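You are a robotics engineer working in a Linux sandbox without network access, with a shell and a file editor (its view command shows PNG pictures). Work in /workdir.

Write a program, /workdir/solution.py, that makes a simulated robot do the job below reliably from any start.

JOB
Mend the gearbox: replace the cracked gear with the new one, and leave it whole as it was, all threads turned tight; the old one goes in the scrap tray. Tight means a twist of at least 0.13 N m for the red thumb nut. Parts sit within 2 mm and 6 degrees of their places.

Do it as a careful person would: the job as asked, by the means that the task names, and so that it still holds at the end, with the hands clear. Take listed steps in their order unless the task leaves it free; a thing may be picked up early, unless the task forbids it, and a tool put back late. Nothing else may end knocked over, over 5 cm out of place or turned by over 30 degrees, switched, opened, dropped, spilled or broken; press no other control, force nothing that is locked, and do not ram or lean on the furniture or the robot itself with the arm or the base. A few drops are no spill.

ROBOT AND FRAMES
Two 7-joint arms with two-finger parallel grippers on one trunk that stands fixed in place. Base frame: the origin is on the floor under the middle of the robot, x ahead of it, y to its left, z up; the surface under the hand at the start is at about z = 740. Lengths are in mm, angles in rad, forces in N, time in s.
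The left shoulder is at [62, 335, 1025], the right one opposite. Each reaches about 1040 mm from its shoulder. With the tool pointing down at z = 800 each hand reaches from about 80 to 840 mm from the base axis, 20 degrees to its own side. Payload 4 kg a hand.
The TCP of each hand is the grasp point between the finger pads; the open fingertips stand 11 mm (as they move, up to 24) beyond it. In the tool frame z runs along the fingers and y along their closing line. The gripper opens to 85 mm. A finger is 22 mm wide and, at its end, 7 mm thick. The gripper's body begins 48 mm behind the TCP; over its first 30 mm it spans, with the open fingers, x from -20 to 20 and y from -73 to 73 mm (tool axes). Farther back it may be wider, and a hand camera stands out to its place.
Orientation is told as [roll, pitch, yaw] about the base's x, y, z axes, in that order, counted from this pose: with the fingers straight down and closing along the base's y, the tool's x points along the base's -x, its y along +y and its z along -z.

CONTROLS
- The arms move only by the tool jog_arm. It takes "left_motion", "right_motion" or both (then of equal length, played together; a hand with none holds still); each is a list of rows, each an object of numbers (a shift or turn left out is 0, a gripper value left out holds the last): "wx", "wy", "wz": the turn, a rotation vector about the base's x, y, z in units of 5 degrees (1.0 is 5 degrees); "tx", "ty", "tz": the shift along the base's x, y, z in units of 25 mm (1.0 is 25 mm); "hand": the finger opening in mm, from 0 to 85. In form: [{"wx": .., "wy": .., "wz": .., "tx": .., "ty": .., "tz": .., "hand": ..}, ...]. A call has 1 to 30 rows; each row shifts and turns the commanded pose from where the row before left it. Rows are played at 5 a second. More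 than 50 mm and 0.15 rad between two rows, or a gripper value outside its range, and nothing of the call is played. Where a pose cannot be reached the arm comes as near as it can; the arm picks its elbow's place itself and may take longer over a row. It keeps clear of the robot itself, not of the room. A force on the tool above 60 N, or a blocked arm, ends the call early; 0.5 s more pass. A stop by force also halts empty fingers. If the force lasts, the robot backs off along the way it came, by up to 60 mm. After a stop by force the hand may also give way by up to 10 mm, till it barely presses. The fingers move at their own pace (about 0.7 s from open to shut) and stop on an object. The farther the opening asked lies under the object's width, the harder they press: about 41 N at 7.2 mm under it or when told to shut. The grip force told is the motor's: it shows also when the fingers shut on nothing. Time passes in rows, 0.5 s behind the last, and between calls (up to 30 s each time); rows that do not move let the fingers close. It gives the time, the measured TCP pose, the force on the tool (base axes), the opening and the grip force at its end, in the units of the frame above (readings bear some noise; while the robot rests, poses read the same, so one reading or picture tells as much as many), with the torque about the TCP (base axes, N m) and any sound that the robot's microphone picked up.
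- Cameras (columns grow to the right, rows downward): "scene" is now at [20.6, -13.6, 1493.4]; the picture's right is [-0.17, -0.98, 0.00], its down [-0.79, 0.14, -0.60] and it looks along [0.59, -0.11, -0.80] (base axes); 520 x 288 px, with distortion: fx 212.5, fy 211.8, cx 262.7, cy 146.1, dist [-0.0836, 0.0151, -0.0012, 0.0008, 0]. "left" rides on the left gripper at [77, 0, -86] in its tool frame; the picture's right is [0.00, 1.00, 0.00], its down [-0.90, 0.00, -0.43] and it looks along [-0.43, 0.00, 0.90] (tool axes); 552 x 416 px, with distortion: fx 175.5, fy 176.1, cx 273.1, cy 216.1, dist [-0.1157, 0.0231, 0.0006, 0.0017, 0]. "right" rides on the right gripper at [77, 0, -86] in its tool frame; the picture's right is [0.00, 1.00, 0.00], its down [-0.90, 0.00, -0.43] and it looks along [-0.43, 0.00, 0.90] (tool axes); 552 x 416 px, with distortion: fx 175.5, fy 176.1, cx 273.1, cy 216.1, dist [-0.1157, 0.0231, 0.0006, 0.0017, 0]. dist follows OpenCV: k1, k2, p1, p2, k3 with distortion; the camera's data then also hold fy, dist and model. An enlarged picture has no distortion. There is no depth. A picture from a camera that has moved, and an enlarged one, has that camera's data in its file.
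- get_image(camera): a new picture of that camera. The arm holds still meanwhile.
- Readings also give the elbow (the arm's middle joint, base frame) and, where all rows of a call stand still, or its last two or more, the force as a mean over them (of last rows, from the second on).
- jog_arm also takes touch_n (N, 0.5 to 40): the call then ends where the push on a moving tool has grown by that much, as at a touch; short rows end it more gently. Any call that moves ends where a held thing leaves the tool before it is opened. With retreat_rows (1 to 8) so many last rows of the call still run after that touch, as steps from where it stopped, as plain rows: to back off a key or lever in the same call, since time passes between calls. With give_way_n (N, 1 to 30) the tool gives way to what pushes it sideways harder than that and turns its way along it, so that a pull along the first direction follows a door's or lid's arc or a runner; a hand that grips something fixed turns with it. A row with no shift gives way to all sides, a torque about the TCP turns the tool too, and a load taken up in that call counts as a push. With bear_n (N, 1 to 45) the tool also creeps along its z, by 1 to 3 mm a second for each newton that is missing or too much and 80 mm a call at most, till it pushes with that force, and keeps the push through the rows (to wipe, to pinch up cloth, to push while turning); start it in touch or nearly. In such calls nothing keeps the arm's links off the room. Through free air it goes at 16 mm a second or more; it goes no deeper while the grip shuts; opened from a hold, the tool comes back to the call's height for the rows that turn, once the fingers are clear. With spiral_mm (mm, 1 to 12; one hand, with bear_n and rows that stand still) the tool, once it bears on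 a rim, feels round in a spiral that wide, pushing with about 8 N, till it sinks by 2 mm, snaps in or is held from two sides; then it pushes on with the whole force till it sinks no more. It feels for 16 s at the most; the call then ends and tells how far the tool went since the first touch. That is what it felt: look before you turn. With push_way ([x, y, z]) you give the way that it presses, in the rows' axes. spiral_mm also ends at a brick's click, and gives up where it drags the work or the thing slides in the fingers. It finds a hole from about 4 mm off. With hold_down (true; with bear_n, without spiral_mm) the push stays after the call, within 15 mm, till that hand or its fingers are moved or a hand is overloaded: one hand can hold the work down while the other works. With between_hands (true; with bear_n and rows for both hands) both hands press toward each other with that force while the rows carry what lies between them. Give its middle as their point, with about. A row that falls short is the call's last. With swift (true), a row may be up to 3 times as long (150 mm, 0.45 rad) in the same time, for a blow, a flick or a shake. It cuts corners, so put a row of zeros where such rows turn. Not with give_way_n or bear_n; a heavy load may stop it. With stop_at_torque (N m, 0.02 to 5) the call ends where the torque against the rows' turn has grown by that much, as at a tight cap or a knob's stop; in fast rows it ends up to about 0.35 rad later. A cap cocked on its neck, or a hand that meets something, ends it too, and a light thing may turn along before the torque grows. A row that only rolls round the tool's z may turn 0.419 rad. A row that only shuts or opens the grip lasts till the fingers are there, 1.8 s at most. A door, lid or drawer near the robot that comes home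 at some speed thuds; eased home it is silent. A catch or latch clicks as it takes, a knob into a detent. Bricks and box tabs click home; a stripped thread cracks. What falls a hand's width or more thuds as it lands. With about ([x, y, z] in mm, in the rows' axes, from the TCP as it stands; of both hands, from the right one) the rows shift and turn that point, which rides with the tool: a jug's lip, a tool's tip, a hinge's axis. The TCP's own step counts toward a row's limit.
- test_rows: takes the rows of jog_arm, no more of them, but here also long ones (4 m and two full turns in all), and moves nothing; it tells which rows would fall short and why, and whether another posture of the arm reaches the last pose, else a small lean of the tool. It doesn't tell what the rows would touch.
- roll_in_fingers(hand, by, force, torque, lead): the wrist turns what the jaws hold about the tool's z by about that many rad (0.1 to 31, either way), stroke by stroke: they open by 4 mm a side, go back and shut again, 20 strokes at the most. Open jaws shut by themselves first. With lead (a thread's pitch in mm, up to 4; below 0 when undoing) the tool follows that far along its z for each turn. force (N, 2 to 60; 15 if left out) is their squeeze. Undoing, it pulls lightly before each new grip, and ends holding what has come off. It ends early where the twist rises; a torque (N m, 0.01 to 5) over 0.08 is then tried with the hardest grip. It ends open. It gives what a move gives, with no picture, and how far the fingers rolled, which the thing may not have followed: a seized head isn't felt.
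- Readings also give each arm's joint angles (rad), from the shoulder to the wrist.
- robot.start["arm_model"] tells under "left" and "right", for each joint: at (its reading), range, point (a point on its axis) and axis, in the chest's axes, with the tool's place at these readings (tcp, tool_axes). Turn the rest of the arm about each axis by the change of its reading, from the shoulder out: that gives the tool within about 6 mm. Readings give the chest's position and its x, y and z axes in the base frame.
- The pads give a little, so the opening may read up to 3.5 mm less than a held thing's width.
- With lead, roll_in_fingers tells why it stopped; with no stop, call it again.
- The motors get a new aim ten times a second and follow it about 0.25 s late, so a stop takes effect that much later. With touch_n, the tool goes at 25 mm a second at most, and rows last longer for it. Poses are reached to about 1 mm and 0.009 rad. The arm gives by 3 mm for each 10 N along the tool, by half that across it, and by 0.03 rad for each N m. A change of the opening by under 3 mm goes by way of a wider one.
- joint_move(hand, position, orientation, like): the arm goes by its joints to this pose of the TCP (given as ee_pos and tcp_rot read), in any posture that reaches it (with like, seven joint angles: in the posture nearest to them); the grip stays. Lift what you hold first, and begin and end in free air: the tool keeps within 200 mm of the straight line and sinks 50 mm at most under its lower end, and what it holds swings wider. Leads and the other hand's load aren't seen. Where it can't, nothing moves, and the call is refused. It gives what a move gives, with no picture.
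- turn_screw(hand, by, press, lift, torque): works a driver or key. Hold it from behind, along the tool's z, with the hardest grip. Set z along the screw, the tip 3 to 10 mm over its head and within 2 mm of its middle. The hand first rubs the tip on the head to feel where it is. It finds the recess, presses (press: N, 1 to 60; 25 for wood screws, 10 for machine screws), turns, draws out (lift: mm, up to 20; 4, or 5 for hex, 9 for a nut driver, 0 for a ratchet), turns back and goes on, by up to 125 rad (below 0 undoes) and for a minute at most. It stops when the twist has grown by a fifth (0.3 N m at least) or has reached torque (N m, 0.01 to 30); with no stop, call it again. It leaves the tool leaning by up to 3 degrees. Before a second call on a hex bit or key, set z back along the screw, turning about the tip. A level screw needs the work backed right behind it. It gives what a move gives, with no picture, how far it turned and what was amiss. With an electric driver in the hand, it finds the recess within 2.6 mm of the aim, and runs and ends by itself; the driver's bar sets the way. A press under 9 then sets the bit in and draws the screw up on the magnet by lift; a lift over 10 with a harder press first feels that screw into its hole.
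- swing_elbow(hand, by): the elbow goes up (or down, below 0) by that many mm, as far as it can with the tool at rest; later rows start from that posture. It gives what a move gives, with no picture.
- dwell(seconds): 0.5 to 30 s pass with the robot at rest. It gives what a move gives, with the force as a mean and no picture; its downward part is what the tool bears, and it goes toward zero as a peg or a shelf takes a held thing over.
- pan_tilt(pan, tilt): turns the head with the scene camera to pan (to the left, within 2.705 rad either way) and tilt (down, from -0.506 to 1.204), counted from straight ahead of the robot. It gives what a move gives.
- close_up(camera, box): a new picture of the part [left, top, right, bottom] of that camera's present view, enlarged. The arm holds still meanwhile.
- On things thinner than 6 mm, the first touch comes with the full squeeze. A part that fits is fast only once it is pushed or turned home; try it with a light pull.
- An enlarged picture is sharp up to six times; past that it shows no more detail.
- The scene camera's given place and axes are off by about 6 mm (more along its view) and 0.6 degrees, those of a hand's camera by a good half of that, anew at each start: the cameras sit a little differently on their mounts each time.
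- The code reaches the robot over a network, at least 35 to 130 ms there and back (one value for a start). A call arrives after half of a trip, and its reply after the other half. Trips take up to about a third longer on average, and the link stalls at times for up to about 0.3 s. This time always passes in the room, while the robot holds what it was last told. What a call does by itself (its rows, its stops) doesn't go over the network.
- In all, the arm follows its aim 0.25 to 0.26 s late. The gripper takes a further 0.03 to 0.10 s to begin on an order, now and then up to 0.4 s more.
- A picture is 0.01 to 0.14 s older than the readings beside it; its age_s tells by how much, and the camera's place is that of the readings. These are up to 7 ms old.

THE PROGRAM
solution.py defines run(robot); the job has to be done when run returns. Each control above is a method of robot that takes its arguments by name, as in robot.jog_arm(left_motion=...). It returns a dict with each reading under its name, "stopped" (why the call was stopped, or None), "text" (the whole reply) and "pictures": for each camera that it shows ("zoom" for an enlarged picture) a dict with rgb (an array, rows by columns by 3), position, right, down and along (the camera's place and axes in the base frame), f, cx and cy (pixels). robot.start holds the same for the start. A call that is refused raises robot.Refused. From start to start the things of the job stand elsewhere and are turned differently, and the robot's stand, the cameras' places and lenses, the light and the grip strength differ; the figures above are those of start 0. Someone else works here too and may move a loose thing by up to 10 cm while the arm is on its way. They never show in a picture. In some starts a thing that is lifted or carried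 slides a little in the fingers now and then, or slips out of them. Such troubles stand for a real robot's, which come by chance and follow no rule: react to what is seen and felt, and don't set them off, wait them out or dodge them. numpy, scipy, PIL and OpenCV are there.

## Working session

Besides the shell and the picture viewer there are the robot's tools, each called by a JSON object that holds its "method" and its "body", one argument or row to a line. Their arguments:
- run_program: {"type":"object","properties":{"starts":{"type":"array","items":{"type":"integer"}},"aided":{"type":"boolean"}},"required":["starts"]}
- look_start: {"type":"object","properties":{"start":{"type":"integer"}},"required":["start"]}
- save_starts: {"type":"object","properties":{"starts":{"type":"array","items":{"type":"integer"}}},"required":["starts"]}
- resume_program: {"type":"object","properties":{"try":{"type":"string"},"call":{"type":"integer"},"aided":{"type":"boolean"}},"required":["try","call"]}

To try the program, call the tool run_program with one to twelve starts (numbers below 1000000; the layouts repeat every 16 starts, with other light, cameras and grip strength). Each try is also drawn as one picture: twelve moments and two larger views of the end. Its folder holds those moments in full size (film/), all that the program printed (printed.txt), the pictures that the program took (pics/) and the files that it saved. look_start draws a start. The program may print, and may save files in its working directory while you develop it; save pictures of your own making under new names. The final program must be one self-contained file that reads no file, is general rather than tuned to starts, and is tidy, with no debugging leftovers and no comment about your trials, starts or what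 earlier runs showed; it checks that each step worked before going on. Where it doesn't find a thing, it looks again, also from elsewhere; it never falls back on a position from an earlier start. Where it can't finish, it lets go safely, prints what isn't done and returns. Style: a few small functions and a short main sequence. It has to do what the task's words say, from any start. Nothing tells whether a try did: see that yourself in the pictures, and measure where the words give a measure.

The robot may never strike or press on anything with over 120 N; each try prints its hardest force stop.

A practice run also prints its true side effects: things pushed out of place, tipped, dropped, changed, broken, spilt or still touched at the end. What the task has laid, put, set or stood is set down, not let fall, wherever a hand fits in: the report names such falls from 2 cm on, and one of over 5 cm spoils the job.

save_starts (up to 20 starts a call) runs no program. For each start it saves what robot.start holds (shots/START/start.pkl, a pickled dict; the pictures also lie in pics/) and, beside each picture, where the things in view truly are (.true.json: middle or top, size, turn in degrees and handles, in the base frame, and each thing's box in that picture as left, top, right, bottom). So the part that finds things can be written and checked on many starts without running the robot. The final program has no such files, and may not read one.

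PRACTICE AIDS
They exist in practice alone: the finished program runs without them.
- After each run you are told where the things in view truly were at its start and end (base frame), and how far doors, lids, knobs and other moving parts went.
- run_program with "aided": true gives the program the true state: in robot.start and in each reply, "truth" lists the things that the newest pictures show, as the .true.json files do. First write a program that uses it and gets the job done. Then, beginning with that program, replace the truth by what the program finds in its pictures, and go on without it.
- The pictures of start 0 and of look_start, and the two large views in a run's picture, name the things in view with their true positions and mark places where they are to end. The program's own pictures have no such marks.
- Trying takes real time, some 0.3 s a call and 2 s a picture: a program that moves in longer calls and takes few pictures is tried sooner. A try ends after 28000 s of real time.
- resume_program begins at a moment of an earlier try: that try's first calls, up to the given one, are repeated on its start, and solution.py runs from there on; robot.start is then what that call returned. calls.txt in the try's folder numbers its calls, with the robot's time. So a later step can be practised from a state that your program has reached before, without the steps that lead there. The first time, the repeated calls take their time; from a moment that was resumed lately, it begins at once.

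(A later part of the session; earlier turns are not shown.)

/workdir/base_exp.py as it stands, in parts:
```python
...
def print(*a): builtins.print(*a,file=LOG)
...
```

View /workdir/runs/031_start67/film.png

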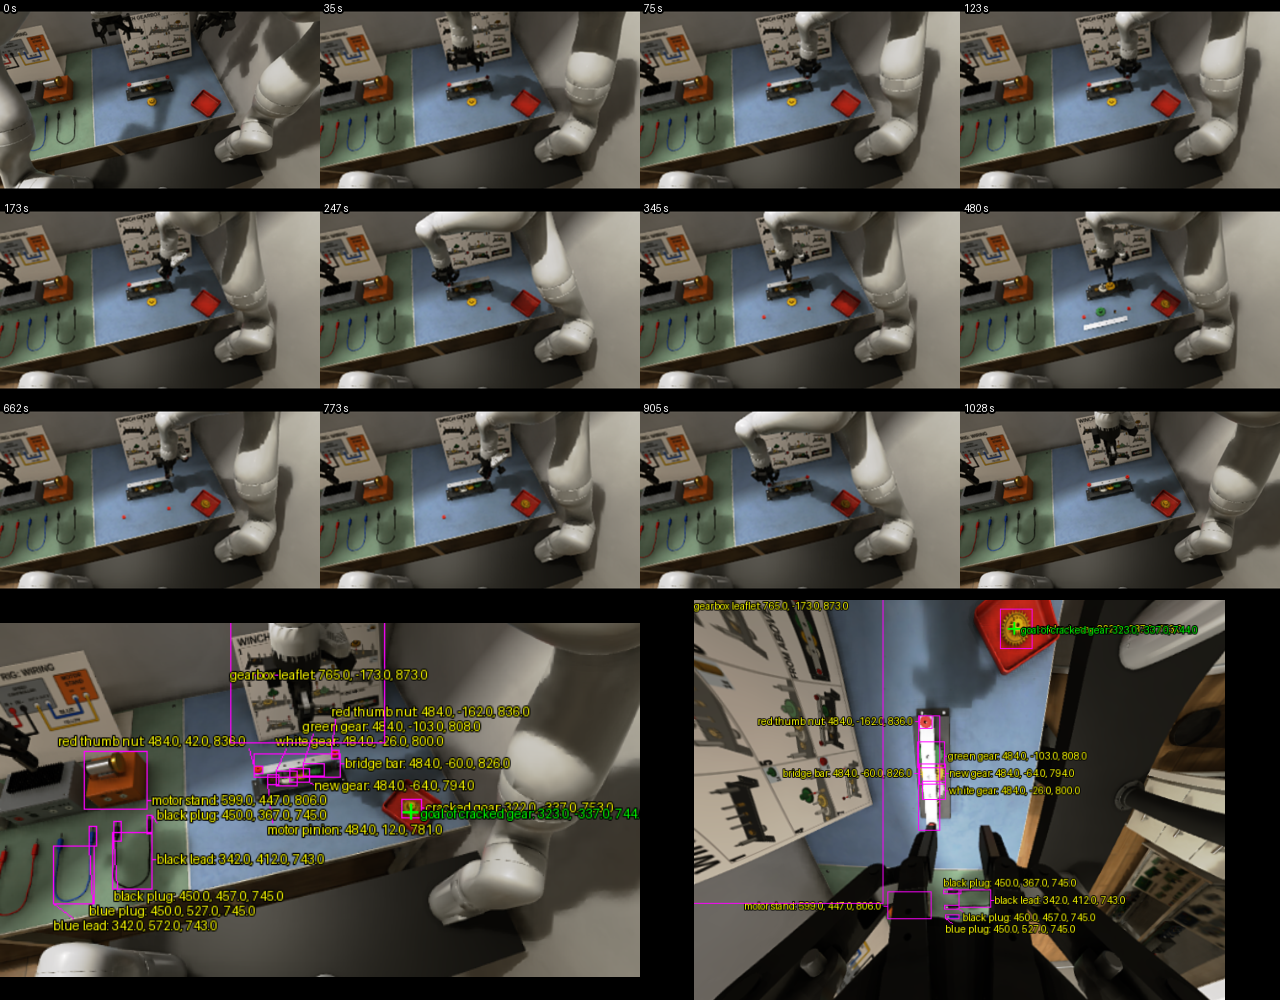

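View /workdir/runs/031_start60/film.png

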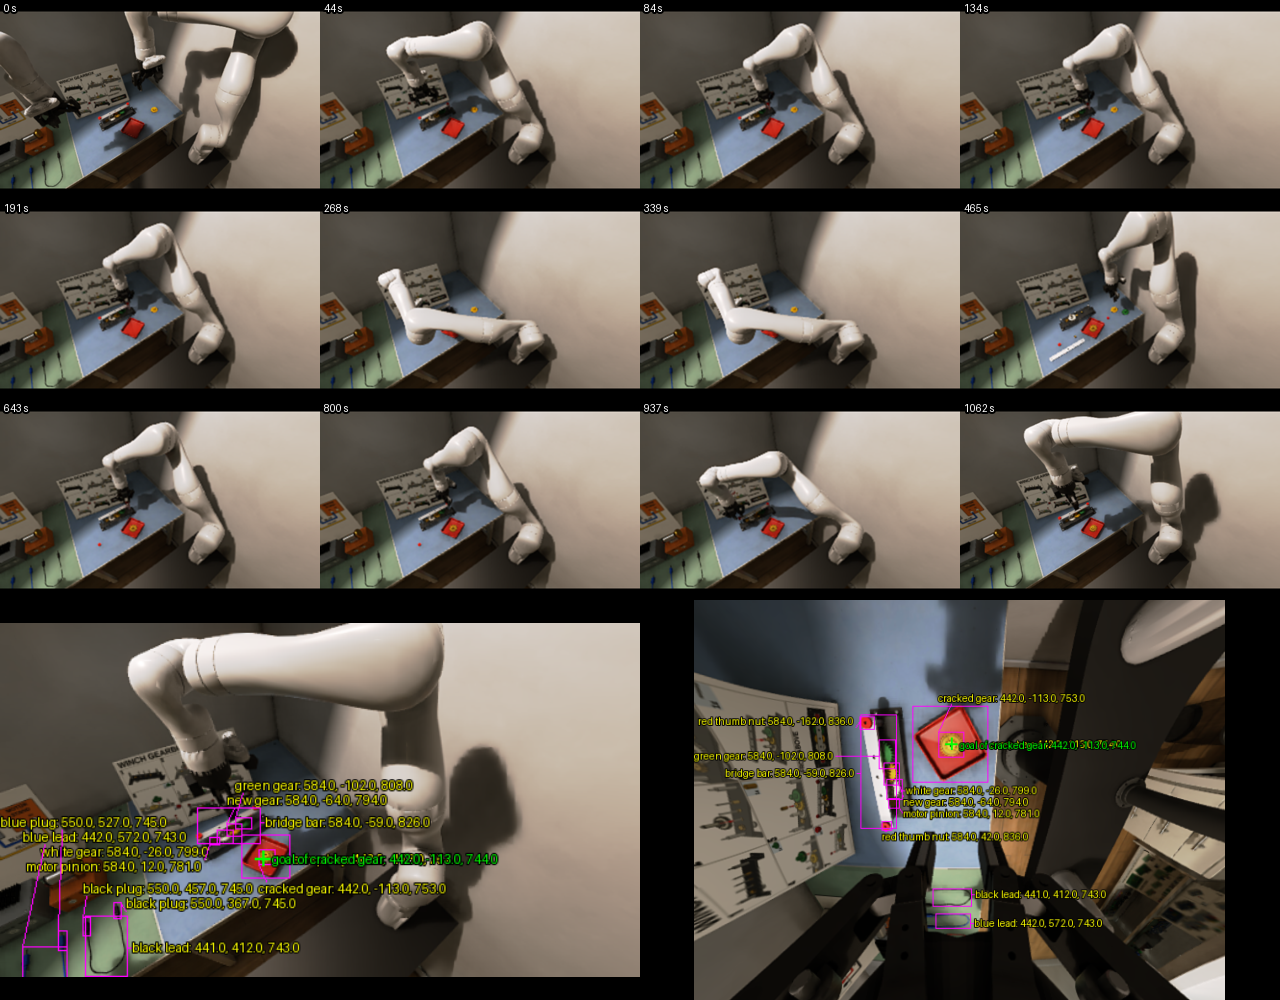

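```bash
cd /workdir && sed -n 1,480p solution.py
```

```text
"""Mend the gearbox: strip it, scrap the cracked gear, fit the new one and build it up again.

The right arm does the work and its hand camera does the seeing. Lengths are in mm, angles in rad.
A part's place is the middle of its underside. The hand's yaw is 0 with its fingers closing along y;
its lean turns it about that closing line, with the wrist going away from the camera.
"""
from collections import namedtuple
from dataclasses import dataclass
from itertools import permutations, product

import cv2
import numpy as np
from scipy.optimize import least_squares
from scipy.spatial import cKDTree
from scipy.spatial.transform import Rotation

UP = np.array([0.0, 0.0, 1.0])

# The robot.
SHOULDER = np.array([62.0, -335.0, 1025.0])
WRIST, FINGERTIP, CAMERA = 309.0, 24.3, 77.0    # from the TCP
FOLDED_ARM = 256.0                              # the wrist comes no nearer to the shoulder
ROOMY = np.array([450.0, 30.0, 0.0])            # short of this, a hand that leans inward swings the elbow out
ELBOW_UP = [0.2, 0.2, 0.0, 1.5, 0.0, 1.45, -1.8]
ACROSS = np.pi / 2                              # the yaw at which the fingers close along x
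LEFT_REST = np.array([380.0, 420.0, 1120.0])
# The fingers, their links, the gripper, the wrist and the camera, as boxes that reach back to the arm:
# the middle and half the size along x, half the size along the closing line, and the front end.
HAND_BOXES = np.array([[0, 13, 9, -24], [0, 17, 30, 14], [0, 22, 54, 32], [0, 44, 34, 76], [-72, 32, 18, 62]])

# The bench, and heights over it.
BENCH = np.array([450.0, -100.0, 740.0])
LOOKOUTS = [(430, -70, 1060), (430, -270, 1060), (430, 110, 1060)]
OTHER_LOOKOUTS = [(540, -100, 1090), (340, -100, 1060), (360, -220, 1060), (520, -300, 1090)]
SHAFT_TOP, BAR_TOP, TRAY_FLOOR = 88.0, 90.7, 4.0
TRAVEL = 150.0                                  # of the empty hand
OVER_GEARBOX, OVER_PARTS = 114.0, 42.0          # of a carried part

# The gearbox: along its bar from the middle, aside from that toward the robot, and up from the bench.
STUD = 102.0
SHAFTS = np.array([-42.6, -4.4, 33.8])
DECK = np.array([116.0, 36.0, 35.0])            # the top corner of the plate, which stands on legs
# The outlines of what stays on it, as (along, length, breadth, height): the deck, the white gear, the posts.
FIXTURES = [(0, 236, 77, 29), (0, 236, 77, 36), (SHAFTS[2], 55, 55, 45),
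            *((along, 12, 12, height) for along in (-STUD, *SHAFTS, STUD) for height in (60, 90))]

# The thumb nuts.
LOW_YAW, STROKE = 0.55, 2.4
THREAD = 34.0                   # a nut that is home has turned in at least this far
TIGHT = 0.28                    # N m

HUES = {'red': (0, 18), 'yellow': (42, 25), 'green': (130, 35)}

Blob = namedtuple('Blob', 'centre length breadth angle')


class Mishap(Exception):
    """A step did not work."""


@dataclass(eq=False)
class Part:
    name: str
    colour: str
    length: float
    breadth: float
    rim: float                  # height of its outline as seen from above
    height: float
    width: float = 0.0          # between the fingers
    reach: float = 0.0          # height at which the fingertips end
    along: float = 0.0          # its seat, along the bar
    level: float = 0.0          # its seat, over the bench
    worn: bool = False
    seated: bool = True         # it is to be felt for on its seat first
    place: np.ndarray = None    # where it was last seen, put or lost
    angle: float = ACROSS       # of its length; of its bore if it is toppled
    toppled: bool = False       # it lies on its side
    inverted: bool = False      # it lies upside down

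    @property
    def small(self):
        return self.length < 25

    @property
    def awry(self):
        return self.toppled or self.inverted

    @property
    def span(self):
        """Between the fingers now: what lies awry is held across its outline."""
        return self.breadth - 1 if self.awry else self.width

    @property
    def opening(self):
        return self.span + 14

    @property
    def tipping(self):
        """The leans at which it is best taken and set down. They differ if it has to be tipped over."""
        if not self.awry:
            return 0.0, 0.0
        return (-0.42, 1.15) if self.small else (0.0 if self.toppled else -0.6, 1.4)


def heading(angle):
    return np.array([np.cos(angle), np.sin(angle), 0.0])


def at_height(point, z):
    return np.array([point[0], point[1], z])


def apart(a, b):
    """Distance as seen from above."""
    return np.linalg.norm(a[:2] - b[:2])


def attitude(yaw, lean=0.0):
    return Rotation.from_euler('ZY', [yaw, lean])


def outline(length, breadth, angle=0.0):
    """Points round a level shape. The small things of the job are round and the large ones square."""
    points = np.array([heading(turn) for turn in np.arange(72) * np.pi / 36])
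    if length > 100:
        points /= np.abs(points).max(1, keepdims=True)
    return attitude(angle).apply(points * [length / 2, breadth / 2, 0])


# ---------------------------------------------------------------- seeing

def colour_mask(rgb, colour):
    rgb = np.maximum(rgb, 0) + 3
    hue, saturation, value = cv2.split(cv2.cvtColor(rgb, cv2.COLOR_RGB2HSV))
    if colour in HUES:
        middle, spread = HUES[colour]
        return (np.abs((hue - middle + 180) % 360 - 180) < spread) & (saturation > 0.33)
    blueness = np.uint8(100 * np.clip(np.log(rgb[..., 2] / rgb[..., 0]) + 0.3, 0, 1)) * (value > 25)
    mat = blueness > cv2.threshold(blueness[blueness > 0], 0, 1, cv2.THRESH_OTSU)[0]
    return mat if colour == 'mat' else ~mat & (saturation < 0.33)


def morph(mask, operation, size):
    disc = cv2.getStructuringElement(cv2.MORPH_ELLIPSE, (size, size))
    return cv2.morphologyEx(mask.astype(np.uint8), operation, disc)


def contours(mask):
    return cv2.findContours(mask, cv2.RETR_EXTERNAL, cv2.CHAIN_APPROX_NONE)[0]


def solid(mask, grain):
    """The mask without its cracks, holes and specks."""
    mask = morph(mask, cv2.MORPH_CLOSE, grain)
    return morph(cv2.drawContours(mask, contours(mask), -1, 1, cv2.FILLED), cv2.MORPH_OPEN, grain)


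def ring(radius):
    """The brightness slopes around a dark disc."""
    offsets = np.mgrid[-17:18, -17:18].transpose(1, 2, 0)
    distance = np.linalg.norm(offsets, axis=2, keepdims=True) + 1e-6
    weight = np.exp(-(distance - radius) ** 2 / 2)
    return (offsets / distance * weight / weight.sum()).astype(np.float32)


class View:
    """A picture and its camera, corrected by the shift and turn of the camera on its mount."""

    def __init__(self, picture, mount):
        self.picture = picture
        axes = np.column_stack([picture['right'], picture['down'], picture['along']])
        self.origin = picture['position'] + axes @ mount[:3]
        self.axes = axes @ Rotation.from_rotvec(mount[3:]).as_matrix()

    def project(self, points):
        lens = self.picture
        local = (points - self.origin) @ self.axes
        flat = local[..., :2] / np.maximum(local[..., 2:], 1)
        if 'dist' in lens:
            square = (flat ** 2).sum(-1, keepdims=True)
            flat = flat * (1 + lens['dist'][0] * square + lens['dist'][1] * square ** 2)
        return flat * [lens['f'], lens.get('fy', lens['f'])] + [lens['cx'], lens['cy']]

    def colours(self, points):
        pixels = self.project(points).astype(np.float32)
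        return cv2.remap(self.picture['rgb'].astype(np.float32), pixels, None, cv2.INTER_CUBIC)

    def around(self, centre, radius):
        """The colours on a level circle."""
        return self.colours(centre + radius * outline(2, 2)[None])

    def plan(self, centre, half, step):
        """The colours on a level square around centre, and the points that they belong to."""
        ticks = np.arange(-half, half, step)
        points = np.dstack(np.meshgrid(ticks, ticks, 0.0, indexing='ij')) + centre
        return self.colours(points), points

    def blobs(self, colour, centre, half, step, grain=0):
        """The patches of one colour on that square; with a grain, as solid shapes."""
        rgb, points = self.plan(centre, half, step)
        mask = morph(colour_mask(rgb, colour), cv2.MORPH_OPEN, 3)
        mask = solid(mask, grain) if grain else mask
        found = []
        for edge in cv2.findContours(mask, cv2.RETR_LIST, cv2.CHAIN_APPROX_NONE)[0]:
            edge = edge[:, 0, ::-1].astype(np.float32) * np.float32(step)
            if cv2.contourArea(edge, oriented=True) > 20:
                moments, (_, sides, degrees) = cv2.moments(edge), cv2.minAreaRect(edge)
                middle = points[0, 0] + np.array([moments['m10'], moments['m01'], 0]) / moments['m00']
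                angle = np.radians(degrees + 90 * (sides[1] > sides[0]))
                found.append(Blob(middle, max(sides) + step, min(sides) + step, angle))
        return found

    def lifted(self, blob, length):
        """A thing of that length that looks too large lies nearer to the camera, on top of something."""
        centre = self.origin + (blob.centre - self.origin) * length / blob.length
        return blob._replace(centre=centre - 4 * UP) if centre[2] > blob.centre[2] + 9 else blob

    def circles(self, centre, half, radius, tint=(1, 1, 1)):
        """The middles of the dark discs of about that radius on that square, the clearest first."""
        step = radius / 12
        rgb, points = self.plan(centre, half + 19 * step, step)
        slope = np.dstack(np.gradient(cv2.GaussianBlur(rgb @ np.float32(tint), (0, 0), 1)))
        slope /= cv2.dilate(np.linalg.norm(slope, axis=2), np.ones((7, 7)))[..., None] + 1
        score = np.max([cv2.matchTemplate(slope, ring(size), cv2.TM_CCORR) for size in (10, 11, 12, 13, 14.3)], 0)
        peaks = (score == cv2.dilate(score, np.ones((25, 25)))) & (score > 0.42)
        found = []
        for i, j in sorted(np.argwhere(peaks[2:-2, 2:-2]), key=lambda peak: -score[tuple(peak + 2)]):
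            weight = np.maximum(score[i:i + 5, j:j + 5, None] - 0.85 * score[i + 2, j + 2], 0)
            found.append((points[i + 17:i + 22, j + 17:j + 22] * weight).sum((0, 1)) / weight.sum())
        return found


def spot_gearbox(view):
    """Two red nuts with the green and the yellow gear between them: their middle and direction."""
    def centres(colour, height, least, most):
        blobs = view.blobs(colour, BENCH + height * UP, 480, 1.5)
        return [blob.centre for blob in blobs if least < blob.length < most]

    gears = [centres('green', 63, 10, 75), centres('yellow', 53, 15, 75)]
    for first, second in permutations(centres('red', 98, 12, 42), 2):
        middle, axis = (first + second) / 2, (second - first) / apart(first, second)
        if abs(apart(first, second) - 2 * STUD) < 20 and all(
                any(apart(gear, middle + along * axis) < 35 for gear in seen) for seen, along in zip(gears, SHAFTS)):
            return middle, axis
    return None


def shaft_holes(view, middle, axis):
    """The bar's three inner holes, in the order of the axis."""
    span = SHAFTS[2] - SHAFTS[0]
    for first, second, third in permutations(view.circles(middle, 66, 3.45)[:12], 3):
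        if apart(first + third, 2 * second) < 3 and apart((third - first) / span, axis) < 0.25:
            return np.array([first, second, third])
    return None


def solve_mount(sightings, middle, axis):
    """The camera's error on its mount and the middle hole, from the holes' pixels in several pictures."""
    def misses(guess):
        mount, holes = guess[:6], guess[6:9] + np.outer([-1, 0, 1], guess[9:])
        offsets = [(View(picture, mount).project(holes) - pixels).ravel() for picture, pixels in sightings]
        return np.concatenate(offsets + [mount[:3] / 10, mount[3:] / 0.02])

    guess = np.concatenate([np.zeros(6), middle, axis * (SHAFTS[1] - SHAFTS[0])])
    best = least_squares(misses, guess, loss='soft_l1', f_scale=0.5, x_scale='jac')
    if len(sightings) < 5 or np.median(np.abs(best.fun)) > 1:
        raise Mishap('the views of the bar do not agree')
    return best.x[:6], best.x[6:9]


def spot_bar(view, middle):
    """The loose bar, by its row of five holes."""
    holes, found = np.array(view.circles(middle, 160, 3.45)[:16]), []
    for first, last in permutations(holes, 2):
        centre, span, angle = (first + last) / 2, apart(first, last), np.arctan2(*(last - first)[1::-1])
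        along, aside, _ = attitude(-angle).apply(holes - centre).T * 2 * STUD / span
        miss = np.median([np.hypot(along - shaft, 5 * aside).min() for shaft in SHAFTS])
        if miss < 8 and -5 < span - 2 * STUD < 45:
            found.append((miss + span / 10, Blob(centre, span, 0, angle)))
    return view.lifted(min(found, key=lambda fit: fit[0])[1], 2 * STUD) if found else None


def spot_gears(view, gear, top):
    """What looks like that gear, be it flat, askew or on edge. A worn one has a dark ring inside its teeth."""
    def worn(centre):
        groove, face = (np.median(view.around(centre, radius).max(2)) for radius in (21, 19))
        return groove < 0.8 * face

    blobs = [view.lifted(blob, gear.length) for blob in view.blobs(gear.colour, top, 90, 0.6, grain=9)
             if -5 < blob.length - gear.length < 16 and blob.breadth > 0.28 * blob.length]
    return [blob for blob in blobs if blob.centre[2] > top[2] + 1 or worn(blob.centre) == gear.worn]


def spot_shapes(view, part, top):
    """What has the part's colour and size; a small part may lie on its side."""
    def misfit(blob):
        return np.abs(np.subtract(shapes, (blob.breadth, blob.length))).max(1).min()

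    shapes = [(part.breadth, part.length)] + part.small * [sorted((part.breadth, part.height))]
    blobs = view.blobs(part.colour, top, part.length / 2 + 60, 0.3 if part.small else 0.6, grain=9)
    return [blob for blob in blobs if misfit(blob) < 2 + 0.08 * part.length + 0.25 * apart(blob.centre, top)]


def spot_bores(view, nut, top):
    """Nuts by their bores, which show even against the red of the tray."""
    def in_nut(centre):
        bore, face = view.around(centre, 1), view.around(centre, 6)
        return colour_mask(face, nut.colour).all() and bore.max(2).mean() < 0.5 * face.max(2).min()

    return [Blob(centre, nut.length, nut.breadth, 0.0) for centre in view.circles(top, 70, 2.7) if in_nut(centre)]


# ---------------------------------------------------------------- moving

def row(shift=(0, 0, 0), turn=(0, 0, 0)):
    values = [*np.divide(shift, 25), *np.degrees(turn) / 5]
    return {key: float(value) for key, value in zip(('tx', 'ty', 'tz', 'wx', 'wy', 'wz'), values) if value}


def spin(angle, step=0.25):
    """Rows that turn the hand about the vertical, so slowly that the elbow need not swing out to help."""
    count = int(np.ceil(abs(angle) / step))
    return [row(turn=angle / count * UP) for _ in range(count)]


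def tcp_for(part, place, yaw, lean=0.0):
    """Where the TCP is while the hand holds a part that rests at that place."""
    on_edge = lean > 1.3
    reach = part.breadth / 2 if on_edge else max(part.height - 18, 1.2) if part.awry else part.reach
    fingertip = place + (reach + 11 * abs(np.sin(lean))) * UP - 5 * np.sin(lean) * heading(yaw)
    return fingertip + FINGERTIP * attitude(yaw, lean).apply(UP)


def crowding(obstacles, part, place, yaw, lean=0.0):
    """A cost for how deeply the obstacles would reach into the hand as it opens round the part."""
    x, y, z = attitude(yaw, lean).apply(obstacles - tcp_for(part, place, yaw, lean), inverse=True).T[..., None]
    middle, half_x, half_y, front = HAND_BOXES.T
    depth = np.min([half_x - np.abs(x - middle), half_y + part.opening / 2 - np.abs(y), z - front], 0)
    return 60 * depth.max(0, initial=0).sum()


class Hand:
    """The right hand and its camera. Every move checks that the hand's load is still in it."""

    def __init__(self, robot):
        self.robot, self.reading = robot, robot.start
        self.mount = np.zeros(6)
        self.load = None
        self.first_pose = self.position, self.rotation

    @property
    def position(self):
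        return np.array(self.reading['right_ee_pos'])

    @property
    def rotation(self):
        return Rotation.from_euler('xyz', self.reading['right_tcp_rot'])

    @property
    def yaw(self):
        """Counted on past half a turn, as the wrist is wound."""
        yaw, wound = self.rotation.as_euler('ZYX')[0], self.reading['right_joint angles'][6] + np.pi
        return yaw + 2 * np.pi * round((wound - yaw) / (2 * np.pi))

    @property
    def lean(self):
        return self.rotation.as_euler('ZYX')[1]

    def holds(self, part):
        widths = np.array([part.span, part.height if part.toppled else part.span])
        return np.abs(widths - self.reading['right_grip_width']).min() < 3

    def play(self, rows, **options):
        """Runs the rows and tells whether something stopped them."""
        for first in range(0, len(rows), 30):
            self.reading = self.robot.jog_arm(right_motion=rows[first:first + 30], **options)
            if self.load and not self.holds(self.load):
                part, self.load = self.load, None
                part.place, part.inverted = at_height(self.position, part.place[2]), False
                raise Mishap(f'the {part.name} slipped out of the fingers')
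            if self.reading['stopped']:
                return True
        return False

    def turns_to(self, yaw, lean):
        """The angle to spin by first, and the turn that is left after that."""
        swing = yaw - self.yaw if abs(yaw - self.yaw) > 0.1 else 0.0
        return swing, (attitude(yaw, lean) * (attitude(swing) * self.rotation).inv()).as_rotvec()

    def go(self, position, yaw=None, lean=None, step=40, **options):
        """Spins to that yaw, then goes straight to that position. Tells whether something stopped it."""
        swing, turn = self.turns_to(self.yaw if yaw is None else yaw, self.lean if lean is None else lean)
        shift = position - self.position
        count = int(max(np.linalg.norm(shift) / step, np.linalg.norm(turn) / 0.12)) + 1
        rows = spin(swing, 0.25 if abs(self.lean) < 0.02 else 0.12) + [row(shift / count, turn / count)] * count
        return self.play(rows + [{}], **options)

    def follow(self, positions, yaw):
        """Spins to that yaw, then goes through those positions."""
        rows = spin(self.turns_to(yaw, 0.0)[0])
        for shift in np.diff([self.position, *positions], axis=0):
            count = int(np.linalg.norm(shift) / 45) + 1
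            rows += [row(shift / count)] * count
        self.play(rows + [{}])

    def can_go(self, positions, yaw, lean):
        swing, turn = self.turns_to(yaw, lean)
        first, *others = np.diff([self.position, *positions], axis=0)
        rows = spin(swing) + [row(first, turn)] + [row(shift) for shift in others]
        return 'every row is in reach' in self.robot.test_rows(right_motion=rows)['text']

    def settle(self, position, yaw, lean=0.0):
        """Goes there and works off what the arm falls short by."""
        self.go(position, yaw, lean)
        for _ in range(4):
            if np.linalg.norm(position - self.position) < 0.5:
                return
            self.play([row(np.clip(0.7 * (position - self.position), -3, 3)), {}])
        if np.linalg.norm(position - self.position) > 2:
            raise Mishap('the hand does not get to its place')

    def lower(self, position, step=5, **pose):
        """Feels its way down to that position. Gives the height at which it touched something, over it."""
        touched = self.go(position, step=step, touch_n=4, **pose)
        return max(self.position[2] - position[2], 0.01) if touched else 0.0

    def tug(self, rows):
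        """Runs the rows, then tells by a light pull whether the gripped thing is fast."""
        self.play(rows + [row(4 * UP), {}, {}])
        force = self.reading.get('right_mean force', self.reading['right_contact_force'])
        fast = force[2] < -2 or self.go(self.position + 8 * UP, step=3, touch_n=8)
        if fast:
            self.play([row(-4 * UP)])
        return fast

    def grip(self, opening):
        self.load = None
        self.play([{'hand': float(opening)}, {}, {}])

    def look(self, centre, half):
        """An enlarged picture of the level square around centre."""
        first_position, first_rotation = self.first_pose
        edge = centre + half * outline(2, 2)
        as_at_first = first_position + (first_rotation * self.rotation.inv()).apply(edge - self.position)
        whole = self.robot.start['pictures']['right']
        pixels = View(whole, self.mount).project(as_at_first)
        box = np.clip([pixels.min(0) - 3, pixels.max(0) + 3], 0, whole['rgb'].shape[1::-1])
        reply = self.robot.close_up(camera='right', box=box.astype(int).ravel().tolist())
        return View(reply['pictures']['zoom'], self.mount)

    def survey(self, lookouts):
        """Wide pictures of the bench from high up."""
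        views = []
        for lookout in lookouts:
            self.go(np.array(lookout), ACROSS, 0.0)
            views.append(View(self.robot.get_image(camera='right')['pictures']['right'], self.mount))
        return views


def take_up_posture(hand):
    """Puts the left hand aside and gives the right arm a raised elbow and an unwound wrist."""
    shift = LEFT_REST - hand.reading['left_ee_pos']
    count = int(np.linalg.norm(shift) / 40) + 1
    hand.robot.jog_arm(left_motion=[row(shift[2] / 4 * UP)] * 4 + [row(at_height(shift, 0) / count)] * count)
    hand.reading = hand.robot.swing_elbow(hand='right', by=60)
    middle = [440.0, -240.0, 1090.0]
    hand.go(np.array(middle))
    hand.reading = hand.robot.joint_move(hand='right', position=middle, orientation=[0, 0, ACROSS], like=ELBOW_UP)


# ---------------------------------------------------------------- the job

class Job:
    """The parts, what is known of the bench, and the steps of the repair."""

    def __init__(self, robot):
        self.hand = Hand(robot)
        self.nuts = [Part('thumb nut', 'red', 20, 20, 12, 12, 18.7, 2.5, along, 90) for along in (-STUD, STUD)]
        self.bar = Part('bar', 'grey', 226, 24, 8, 8, 24, 1.2, 0, 82)
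        self.sleeve = Part('sleeve', 'yellow', 12, 12, 19, 19, 12, 3.2, SHAFTS[1], 63)
```

```bash
cd /workdir && sed -n 481,932p solution.py
```

```text
        self.green = Part('green gear', 'green', 55, 55, 8, 27, 20, 10.2, SHAFTS[0], 55)
        self.cracked = Part('cracked gear', 'yellow', 55, 55, 8, 18, 27, 9.2, SHAFTS[1], 45, worn=True)
        self.new = Part('new gear', 'yellow', 55, 55, 8, 18, 27, 9.2, SHAFTS[1], 45, seated=False)
        self.tray = Part('scrap tray', 'red', 120, 120, 28, 28, seated=False)
        self.gears = [self.green, self.cracked, self.new]
        self.parts = [*self.nuts, self.bar, self.sleeve, *self.gears, self.tray]
        self.origin, self.yaw = BENCH, ACROSS   # the gearbox's middle on the bench, and its direction
        self.taken = self.backdrop = None       # where the mat is not free, and where tall things stand on it
        self.walls = None                       # the near sides of these
        self.tilt = 0.0                         # the lean at which the hand's load is to be set down

    def seat(self, part):
        return self.origin + part.along * heading(self.yaw) + part.level * UP

    def local(self, points):
        """Along, aside and up, in the gearbox's axes."""
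        return attitude(-self.yaw).apply(points - self.origin).T

    def over(self, point):
        return at_height(point, self.origin[2] + TRAVEL)

    def rise(self, level=TRAVEL):
        """Draws the hand away from the deck's edge, lifts it to that height over the bench and sets it upright."""
        hand = self.hand
        along, aside, height = self.local(hand.position - FINGERTIP * hand.rotation.apply(UP))
        overlap = DECK[1] + max(hand.load.breadth / 2 + 4 if hand.load else 0, 16) - abs(aside)
        if overlap > 0 and height < DECK[2] - 5 and abs(along) < DECK[0]:
            away = np.sign(aside) * overlap * heading(self.yaw + ACROSS)
            hand.go(hand.position + away + 2 * UP, step=5, touch_n=4)
        if hand.position[2] < self.origin[2] + level - 3:
            hand.go(at_height(hand.position, self.origin[2] + level), step=15)
        if abs(hand.lean) > 0.1 and hand.load is not self.bar:
            hand.go(hand.position, lean=0.0)

    def carry(self, part, goal, yaw, lean=0.0):
        """Takes the held part to over the goal, as low as it can go, so that it would not fall far."""
        def level(point):
            along, aside, _ = self.local(point + outline(part.length, part.breadth, yaw))
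            gap = np.hypot(np.maximum(np.abs(along) - STUD, 0), aside).min()
            return np.interp(gap, [38, 75], [OVER_GEARBOX, OVER_PARTS]) + part.reach + FINGERTIP

        hand = self.hand
        if max(abs(lean), abs(hand.lean), abs(yaw - hand.yaw) * (part is self.bar)) > 0.1:
            self.rise()
            hand.go(self.over(goal), yaw, lean)
        else:
            self.rise(level(hand.position))
            path = np.linspace(hand.position, goal, int(apart(hand.position, goal) / 30) + 2)[1:]
            hand.follow([at_height(point, self.origin[2] + level(point)) for point in path], yaw)

    def attempt(self, step, *parts):
        """Does a step; after a mishap it frees the hand and begins the step anew."""
        for tries_left in range(11, -1, -1):
            try:
                return step(*parts)
            except Mishap as mishap:
                print(mishap)
                self.free_hand()
                if not tries_left:
                    raise

    def free_hand(self):
        """Puts down whatever the hand holds, at worst right where it is, and lifts the hand clear."""
        hand = self.hand
        for tries_left in range(3, -1, -1):
            try:
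                if hand.load and tries_left:
                    self.park(hand.load)
                elif hand.load:
                    hand.load.place = at_height(hand.position, self.origin[2])
                    hand.lower(hand.load.place)
            except Mishap as mishap:
                print(mishap)
        hand.grip(np.clip(hand.reading['right_grip_width'] + 8, 26, 85))
        self.rise()

    # Finding things

    def find_gearbox(self):
        views = self.hand.survey(LOOKOUTS)
        found = next(filter(None, map(spot_gearbox, views)), None)
        if not found:
            found = next(filter(None, map(spot_gearbox, self.hand.survey(OTHER_LOOKOUTS))), None)
        if not found:
            raise Mishap('the gearbox is not in sight')
        middle, axis = found
        hole = self.calibrate(at_height(middle + SHAFTS[1] * axis, BENCH[2] + BAR_TOP), axis)
        self.origin, self.yaw = hole - SHAFTS[1] * axis - BAR_TOP * UP, np.arctan2(axis[1], axis[0])
        first, second = (self.nut_top(nut) for nut in self.nuts)
        if abs(apart(first, second) - 2 * STUD) > 2:
            raise Mishap('the nuts are not where the bar puts them')
        self.origin = at_height((first + second) / 2, self.origin[2])
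        self.yaw = np.arctan2(*(second - first)[1::-1])
        self.map_bench([View(view.picture, self.hand.mount) for view in views])

    def calibrate(self, middle, axis):
        """Looks at the bar's holes from all round, to learn how the camera sits. Gives the middle hole."""
        sightings = []
        for yaw, lean, aside, distance in ((ACROSS, 0, 50, 170), (ACROSS, 0, 70, 85), (ACROSS, 0.4, 40, 80),
                                           (ACROSS, -0.4, 40, 80), (ACROSS, 0, 10, 70), (0.5, 0, 70, 75),
                                           (0.5, 0, 40, 150), (2.8, 0, 40, 150), (2.8, 0, 60, 70)):
            self.hand.go(middle + attitude(yaw, lean).apply([aside, 0, distance]), yaw, lean)
            view = self.hand.look(middle, 58 if sightings else 75)
            holes = shaft_holes(view, middle, axis)
            if holes is not None:
                sightings.append((view.picture, view.project(holes)))
                middle = holes[1] if len(sightings) == 1 else middle
        self.hand.mount, hole = solve_mount(sightings, middle, axis)
        return hole

    def nut_top(self, nut):
        top = self.seat(nut) + nut.height * UP
        self.hand.go(self.over(top + 60 * heading(ACROSS)), ACROSS, 0.0)
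        circles = self.hand.look(top, 25).circles(top, 10, 9.8, tint=(-1, 1, 0))
        if not circles:
            raise Mishap('a thumb nut is not on its stud')
        return circles[0]

    def map_bench(self, views):
        """Notes where the mat is free, what stands behind it and to its right, and where the loose things lie."""
        plans = [view.plan(self.origin, 520, 4) for view in views]
        points = plans[0][1].reshape(-1, 3)
        mat = np.any([morph(colour_mask(rgb, 'mat'), cv2.MORPH_OPEN, 3) for rgb, _ in plans], 0)
        border, taken = morph(mat, cv2.MORPH_GRADIENT, 3).ravel(), morph(~mat, cv2.MORPH_OPEN, 3).ravel() > 0
        self.taken = cKDTree(points[taken])
        for part in self.parts:
            part.place, part.angle = self.seat(part), self.yaw
        for part in (self.new, self.tray):
            for blob in self.candidates(part, views)[:1]:
                part.place, part.angle = blob.centre - part.rim * UP, blob.angle
                taken &= np.abs(attitude(-part.angle).apply(points - part.place)).max(1) > part.length / 2 + 25
        along, aside, _ = self.local(points)
        tall = taken & ((aside < -52) | (along < -390))
        self.taken, self.backdrop = cKDTree(points[taken]), cKDTree(points[tall])
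        self.walls = np.vstack([points[tall & (border > 0)][::2] + height * UP for height in (30, 120, 220)])

    def candidates(self, part, views):
        """What the wide views show on the mat that is something like that part, the likeliest first."""
        around = (0.7 * part.length + 12) * outline(2, 2) - part.rim * UP
        blobs = [blob for view in views for blob in view.blobs(part.colour, self.origin + part.rim * UP, 500, 1.2)
                 if 0.7 * part.length - 4 < blob.length < 1.2 * part.length + 16
                 and blob.breadth < 1.2 * part.breadth + 16
                 and np.mean(self.taken.query(blob.centre + around)[0] > 3) > 0.4]
        blobs.sort(key=lambda blob: abs(blob.breadth - part.breadth) + apart(blob.centre, part.place) / 60)
        found = []
        for blob in blobs:
            if all(apart(blob.centre, other.centre) > 20 for other in found):
                found.append(blob)
        return found[:4]

    def guesses(self, part):
        """Where to look for a part: where it was, where wide views show its like, about the deck, in the tray."""
        yield part.place
        yield from (blob.centre for blob in self.candidates(part, self.hand.survey(LOOKOUTS)))
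        yield from self.origin + attitude(self.yaw).apply(list(product((0, -80, 80), (0, 140), [0])))
        yield self.tray.place
        yield from (blob.centre for blob in self.candidates(part, self.hand.survey(OTHER_LOOKOUTS)))

    def locate(self, part):
        if not any(self.close_in(part, guess) for guess in self.guesses(part)) and not self.peek(part):
            part.seated = True
            raise Mishap(f'the {part.name} is not in sight')

    def close_in(self, part, guess):
        """Brings the camera straight over the part, if that lies near the guess, and notes how it lies."""
        for _ in range(4):
            if self.backdrop.query(at_height(guess + CAMERA * heading(ACROSS), self.origin[2]))[0] < 40:
                return False
            on_deck = part.small and np.all(np.abs(self.local(guess))[:2] < DECK[:2])
            top = at_height(guess, self.origin[2] + on_deck * DECK[2] + part.rim)
            blob = self.sight(part, top)
            if blob is None:
                return False
            guess = blob.centre - part.rim * UP
            if apart(guess, top) < 8:
                part.toppled = part.length < 100 and blob.length > 1.25 * blob.breadth
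                part.inverted &= apart(guess, part.place) < 25
                part.place = at_height(guess, top[2] - part.rim) if part.awry else guess
                part.angle = blob.angle + ACROSS * (part.toppled and part.height < part.breadth)
                return True
        return False

    def sight(self, part, top):
        """What is like the part and nearest to that point in a close view, but is not known as another part."""
        if part is self.bar:
            self.hand.go(self.over(top + 45 * heading(ACROSS)) + 40 * UP, ACROSS, 0.0)
            return spot_bar(self.hand.look(top, 160), top)
        self.hand.go(self.over(top + CAMERA * heading(ACROSS)), ACROSS, 0.0)
        view = self.hand.look(top, part.length / 2 + 60)
        blobs = (spot_gears if part in self.gears else spot_shapes)(view, part, top)
        blobs += spot_bores(view, part, top) if part in self.nuts else []
        twins = [other for other in self.parts if other is not part and other.colour == part.colour]
        blobs = [blob for blob in blobs if all(apart(blob.centre, twin.place) > 6 for twin in twins)]
        return min(blobs, key=lambda blob: apart(blob.centre, top), default=None)

    def peek(self, part):
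        """Looks in under the deck from the front, and notes the part's place if it is there."""
        front, axis = heading(self.yaw + ACROSS), heading(self.yaw)
        edge = self.origin + DECK[1] * front + 7 * UP
        lookout = edge + 110 * front + 52 * axis + 65 * UP
        self.hand.go(self.over(lookout), self.yaw, 0.0)
        self.hand.lower(lookout)
        blobs = [blob for centre in (edge - 48 * axis, edge + 48 * axis)
                 for blob in self.hand.look(centre, 70).blobs(part.colour, centre, 70, 0.4, grain=9)
                 if abs((blob.centre - edge) @ front) < 24 and 0.7 * part.length < blob.length < part.length + 24]
        self.rise()
        if blobs:
            part.place = max(blobs, key=lambda blob: blob.length * blob.breadth).centre - 7 * UP
            part.toppled, part.angle = part.small, self.yaw + ACROSS
        return bool(blobs)

    # Planning

    def obstacles(self, part):
        """Points on everything that the hand must keep off while it handles that part."""
        fixtures = [self.origin + along * heading(self.yaw) + height * UP + outline(length, breadth, self.yaw)
                    for along, length, breadth, height in FIXTURES]
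        others = [other for other in self.parts if other is not part]
        rims = [other.place + other.rim * UP + outline(other.length, other.breadth, other.angle) for other in others]
        hubs = [other.place + other.height * UP + outline(other.width, other.width) for other in others if other.width]
        return np.vstack([self.walls, *fixtures, *rims, *hubs])

    def way_in(self, part, place, yaw, lean):
        """The TCP's way to the part: down from above, and for the last bit along the fingers."""
        tcp = tcp_for(part, place, yaw, lean)
        near = tcp + 35 * attitude(yaw, lean).apply(UP)
        return self.over(near), near, tcp

    def choose(self, part, options):
        """Of the (cost, place, yaw, lean), a good one that leaves the hand room and that the arm can reach."""
        def total(option):
            cost, place, yaw, lean = option
            wrist = tcp_for(part, place, yaw, lean) + WRIST * attitude(yaw, lean).apply(UP)
            stretch = np.linalg.norm(wrist - SHOULDER)
            strain = 20 * max(FOLDED_ARM - stretch, 0) + abs(lean) * max(stretch - 600, 0) + 12 * abs(np.cos(yaw))
            return cost + strain + crowding(obstacles, part, place, yaw, lean)

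        obstacles = self.obstacles(part)
        ranked = sorted(options, key=total)
        for _, *pose in (ranked[i * i] for i in range(50) if i * i < len(ranked)):
            if self.hand.can_go(self.way_in(part, *pose), *pose[1:]):
                return pose
        raise Mishap(f'the arm finds no way with the {part.name}')

    def grips(self, part, place):
        """The ways to hold the part there. One that is toppled is best taken from its side."""
        def cost(yaw, lean):
            skew = abs(np.sin(yaw - part.angle)) + abs(np.sin(2 * (yaw - part.angle)))
            inward = np.maximum(-lean * heading(yaw), 0) @ np.maximum(ROOMY - place, 0)
            return 150 * skew * part.toppled + 200 * abs(lean - part.tipping[0]) + 2 * inward

        yaws = part.angle + np.arange(-2 * np.pi, 2 * np.pi, np.pi if part is self.bar else np.pi / 16)
        low, high = (3.1, 5.2) if part.inverted else (-0.05, 3.6)
        leans = np.arange(min(part.tipping[0], -0.48), 1.15, 0.06).round(2)
        return [(cost(yaw, lean), place, yaw, lean) for yaw in yaws if low < yaw < high for lean in leans]

    def free_spots(self, part):
        """Places on the mat with room for the part, at the least cost if near its seat and well clear of all else."""
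        spots = self.origin + np.mgrid[-240:-89:10, -360:360:15, 0:1].reshape(3, -1).T
        spots = spots[np.hypot(*(spots - SHOULDER).T[:2]) > 345]
        edges = spots[:, None] + outline(part.length, part.breadth, self.yaw)
        others = [at_height(other.place, self.origin[2]) + scale * outline(other.length, other.breadth, other.angle)
                  for other in self.parts if other is not part or part.toppled for scale in (1, 0.67, 0.33)]
        wide, room = (tree.query(edges)[0].min(1) for tree in (self.taken, cKDTree(np.vstack(others))))
        costs = 0.3 * np.linalg.norm(spots - self.seat(part), axis=1) - np.minimum(wide, 100) - 4 * np.minimum(room, 32)
        costs += part.awry * 2 * np.abs(spots[:, 1] + 20)   # there the arm can lean both ways
        obstacles, free = self.obstacles(part), np.flatnonzero(np.minimum(wide, room) > 15)
        return [(costs[i] + crowding(obstacles, part, spots[i], self.yaw), spots[i]) for i in free]

    # Handling

    def rake(self, bar):
        """Where the deck leaves a finger no room behind the bar, draws the bar out with the shut fingers on top."""
        along, aside, height = self.local(bar.place + outline(bar.length, bar.breadth, bar.angle))
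        if height[0] < 1 and np.any((np.abs(along) < DECK[0]) & (np.abs(aside) < DECK[1] + 24)):
            hand, away = self.hand, np.sign(aside.mean()) * heading(self.yaw + ACROSS)
            spot = bar.place + max(DECK[1] + 18 - abs(aside.mean()), 0) * away
            hand.grip(0)
            hand.go(self.over(spot), self.yaw - ACROSS, 0.0)
            hand.lower(spot + FINGERTIP * UP)
            hand.play([row(4 * away)] * 10, bear_n=8)
            self.rise()
            raise Mishap('the bar lay too near the deck')

    def grasp(self, part):
        """Grips the part on its seat or wherever it lies. Tells whether the grip is square."""
        hand, place, yaw, lean = self.hand, self.seat(part), self.yaw, 0.0
        if not part.seated:
            self.locate(part)
            if part is self.bar:
                self.rake(part)
            place, yaw, lean = self.choose(part, self.grips(part, part.place))
        above, near, tcp = self.way_in(part, place, yaw, lean)
        hand.grip(part.opening)
        if hand.go(above, yaw, lean, **({} if part.seated else {'touch_n': 6})) or hand.lower(near, yaw=yaw, lean=lean):
            raise Mishap(f'the way to the {part.name} is blocked')
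        short = hand.lower(tcp, yaw=yaw, lean=lean)
        hand.settle(tcp + (short > 1) * (short + 1.5) * (near - tcp) / (near - tcp)[2], yaw, lean)
        hand.grip(0)
        if not hand.holds(part):
            part.seated, part.inverted = False, part in self.gears and not (part.seated or part.awry)
            raise Mishap(f'the fingers missed the {part.name}')
        if part.seated and part in self.nuts:
            self.unscrew(part)
        hand.load, self.tilt = part, part.tipping[1] if part.awry and lean < part.tipping[0] + 0.1 else lean
        return short <= 1 and (part.seated or not (lean or part.awry or place[2] > self.origin[2] + 1))

    def take(self, part):
        if not self.grasp(part):
            raise Mishap(f'the {part.name} needs a fresh grip')

    def set_down(self, part, place, yaw, lean):
        hand, tcp = self.hand, tcp_for(part, place, yaw, lean)
        self.carry(part, tcp, yaw, lean)
        if hand.lower(tcp + 12 * UP, yaw=yaw, lean=lean) or hand.lower(tcp - 6 * UP, 3, yaw=yaw, lean=lean) > 12:
            self.taken = cKDTree(np.vstack([self.taken.data, place]))
            raise Mishap(f'something is in the way of the {part.name}')
        hand.grip(part.opening)
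        part.place, part.angle, part.seated = place, yaw, False
        self.rise()

    def park(self, part):
        """Sets the held part down on a free spot; one that lay awry it tips over, if the grip allows."""
        if abs(self.hand.lean) > 0.1:
            self.rise()
        yaws = np.arange(0.6, 3, 0.3) if self.tilt or part.awry else [self.hand.yaw]
        yaws = [self.yaw] if part is self.bar else yaws
        options = [(cost, spot, yaw, self.tilt) for cost, spot in self.free_spots(part) for yaw in yaws]
        self.set_down(part, *self.choose(part, options))
        part.inverted &= self.tilt < 1

    def slide_on(self, part):
        """Lowers the held part onto its seat, feeling for the shaft and rocking it till its teeth mesh."""
        hand, tcp = self.hand, tcp_for(part, self.seat(part), self.yaw)
        rock = 0.005 if part is self.bar else 0.1
        self.carry(part, tcp, self.yaw)
        hand.settle(tcp + (SHAFT_TOP - part.level + (20 if part is self.bar else 12)) * UP, self.yaw)
        for angle in [rock] * 4 + [-rock] * 7 + [None]:
            hand.lower(at_height(hand.position, tcp[2] - 7), step=3)
            gap = hand.position[2] - tcp[2]
            if -5 < gap < 1.5:
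                return
            if angle is None or gap < 0:
                break
            if gap > SHAFT_TOP - part.level - 3:
                hand.play([{}] * 3, bear_n=6, spiral_mm=3)
            else:
                hand.play(spin(angle, 0.03), bear_n=4)
        raise Mishap(f'the {part.name} does not go down to its seat')

    def regrip(self, nut, yaw, turned):
        """Opens, swings round to that yaw, and gives the rows that grip the nut, undone that far, squarely."""
        hand = self.hand
        hand.play([{'hand': 29.0}] + spin(yaw - hand.yaw))
        tcp = tcp_for(nut, self.seat(nut), yaw) + turned / (2 * np.pi) * UP
        level = (attitude(hand.yaw) * hand.rotation.inv()).as_rotvec()
        return [row(0.5 * (tcp - hand.position), 0.3 * level), {'hand': 0.0}]

    def unscrew(self, nut):
        """Turns the nut up, stroke by stroke, till it follows a light pull."""
        for stroke in range(24):
            fast = self.hand.tug(self.regrip(nut, LOW_YAW, min(stroke, 15) * STROKE) + spin(STROKE))
            if not self.hand.holds(nut):
                break
            if not fast:
                return
        raise Mishap('the thumb nut does not come off')

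    def start_thread(self, nut):
        """Turns the held nut on the tip of its stud till the thread has caught."""
        hand, tcp = self.hand, tcp_for(nut, self.seat(nut), self.yaw)
        self.carry(nut, tcp, LOW_YAW + STROKE)
        for _ in range(3):
            hand.settle(tcp + 16 * UP, LOW_YAW + STROKE)
            if hand.lower(tcp, step=3) > 9:
                break
            hand.play(spin(-STROKE), bear_n=5)
            gap = hand.position[2] - tcp[2]
            if hand.tug([]):
                hand.load = None
                return
            if gap < 1.5:
                nut.inverted = True
                raise Mishap('the thumb nut is upside down')
        raise Mishap('the thumb nut does not catch its thread')

    def screw_on(self, nut):
        """Runs the nut down in strokes, then rolls it till it has stood the full twist twice in a row."""
        hand, turned, stands = self.hand, STROKE, 0
        self.start_thread(nut)
        for _ in range(22):
            if turned < THREAD:
                rows = self.regrip(nut, LOW_YAW + STROKE, THREAD + 3 - turned)
                hand.play(rows + spin(-STROKE) + [{}], stop_at_torque=TIGHT)
                turned += (LOW_YAW + STROKE - hand.yaw) * hand.holds(nut)
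        if turned < THREAD:
            raise Mishap('the thumb nut does not run down its thread')
        for _ in range(16):
            hand.play(self.regrip(nut, 2.0, 0))
            if not hand.holds(nut):
                break
            hand.reading = hand.robot.roll_in_fingers(hand='right', by=2.0, lead=1.0, force=30, torque=TIGHT)
            stands = stands + 1 if 'rose to the torque asked for' in hand.reading['text'] else 0
            if stands == 3 or stands == 2 and hand.reading['fingers rolled'] < 0.3:
                return
        raise Mishap('the thumb nut does not get tight')

    # Steps

    def take_off(self, part):
        self.grasp(part)
        self.park(part)

    def scrap(self, gear):
        self.locate(self.tray)
        self.take(gear)
        self.set_down(gear, *self.choose(gear, self.grips(gear, self.tray.place + TRAY_FLOOR * UP)))
        self.locate(self.tray)
        self.close_in(gear, self.tray.place)
        if apart(gear.place, self.tray.place) > 42:
            raise Mishap(f'the {gear.name} is not in the tray')

    def put_on(self, part):
        self.take(part)
        part.seated = True
        if part in self.nuts:
            self.screw_on(part)
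        else:
            self.slide_on(part)
        self.hand.grip(part.opening)
        part.place, part.angle = self.seat(part), self.yaw
        self.rise()


def run(robot):
    job = Job(robot)
    steps = [(job.find_gearbox,)]
    steps += [(job.take_off, part) for part in (*job.nuts, job.bar, job.sleeve, job.green)]
    steps += [(job.scrap, job.cracked)]
    steps += [(job.put_on, part) for part in (job.new, job.green, job.sleeve, job.bar, *job.nuts)]
    try:
        take_up_posture(job.hand)
        while steps:
            job.attempt(*steps[0])
            steps.pop(0)
        print('The gearbox is mended and the cracked gear lies in the scrap tray.')
    except (Mishap, robot.Refused) as reason:
        print(f'Stopped: {reason}. Not done:')
        for step, *parts in steps:
            print(' ', step.__name__.replace('_', ' '), *(part.name for part in parts))
        job.free_hand()
    job.hand.go(np.array(LOOKOUTS[0]), ACROSS, 0.0)
```

```bash
cd /workdir && ls -la runs/031_start60/film && ls runs/031_start60/pics | tail -20 && python3 -c "
from PIL import Image
import glob
for f in sorted(glob.glob('runs/031_start60/film/*.png')): print(f, Image.open(f).size)
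"; for d in runs/031_start*; do echo == $d; cat $d/printed.txt; cmp $d/solution.py solution.py; done
```

```text
total 2144
drwxr-xr-x 2 agent agent   4096 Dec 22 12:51 .
drwxr-xr-x 4 agent agent   4096 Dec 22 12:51 ..
-rw-r--r-- 1 agent agent 215115 Jan  1  1970 00_0s.png
-rw-r--r-- 1 agent agent 182453 Jan  1  1970 01_44s.png
-rw-r--r-- 1 agent agent 179382 Jan  1  1970 02_84s.png
-rw-r--r-- 1 agent agent 179144 Jan  1  1970 03_134s.png
-rw-r--r-- 1 agent agent 179313 Jan  1  1970 04_191s.png
-rw-r--r-- 1 agent agent 163460 Jan  1  1970 05_268s.png
-rw-r--r-- 1 agent agent 163531 Jan  1  1970 06_339s.png
-rw-r--r-- 1 agent agent 184200 Jan  1  1970 07_465s.png
-rw-r--r-- 1 agent agent 179921 Jan  1  1970 08_643s.png
-rw-r--r-- 1 agent agent 177487 Jan  1  1970 09_800s.png
-rw-r--r-- 1 agent agent 170060 Jan  1  1970 10_937s.png
-rw-r--r-- 1 agent agent 199655 Jan  1  1970 11_1062s.png
246_zoom.json
246_zoom.png
262_zoom.json
262_zoom.png
264_zoom.json
264_zoom.png
266_zoom.json
266_zoom.png
290_zoom.json
290_zoom.png
316_zoom.json
316_zoom.png
341_zoom.json
341_zoom.png
367_zoom.json
367_zoom.png
436_zoom.json
436_zoom.png
479_zoom.json
479_zoom.png
runs/031_start60/film/00_0s.png (640, 400)
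runs/031_start60/film/01_44s.png (640, 400)
runs/031_start60/film/02_84s.png (640, 400)
runs/031_start60/film/03_134s.png (640, 400)
runs/031_start60/film/04_191s.png (640, 400)
runs/031_start60/film/05_268s.png (640, 400)
runs/031_start60/film/06_339s.png (640, 400)
runs/031_start60/film/07_465s.png (640, 400)
runs/031_start60/film/08_643s.png (640, 400)
runs/031_start60/film/09_800s.png (640, 400)
runs/031_start60/film/10_937s.png (640, 400)
runs/031_start60/film/11_1062s.png (640, 400)
== runs/031_start60
the thumb nut does not catch its thread
The gearbox is mended and the cracked gear lies in the scrap tray.
== runs/031_start61
the fingers missed the new gear
the new gear needs a fresh grip
The gearbox is mended and the cracked gear lies in the scrap tray.
== runs/031_start62
The gearbox is mended and the cracked gear lies in the scrap tray.
== runs/031_start63
The gearbox is mended and the cracked gear lies in the scrap tray.
== runs/031_start64
The gearbox is mended and the cracked gear lies in the scrap tray.
== runs/031_start65
The gearbox is mended and the cracked gear lies in the scrap tray.
== runs/031_start66
The gearbox is mended and the cracked gear lies in the scrap tray.
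== runs/031_start67
the bar slipped out of the fingers
the fingers missed the bar
the thumb nut slipped out of the fingers
the fingers missed the thumb nut
The gearbox is mended and the cracked gear lies in the scrap tray.
== runs/031_start68
the new gear needs a fresh grip
the fingers missed the thumb nut
The gearbox is mended and the cracked gear lies in the scrap tray.
== runs/031_start69
The gearbox is mended and the cracked gear lies in the scrap tray.
== runs/031_start70
the fingers missed the thumb nut
The gearbox is mended and the cracked gear lies in the scrap tray.
== runs/031_start71
The gearbox is mended and the cracked gear lies in the scrap tray.
```

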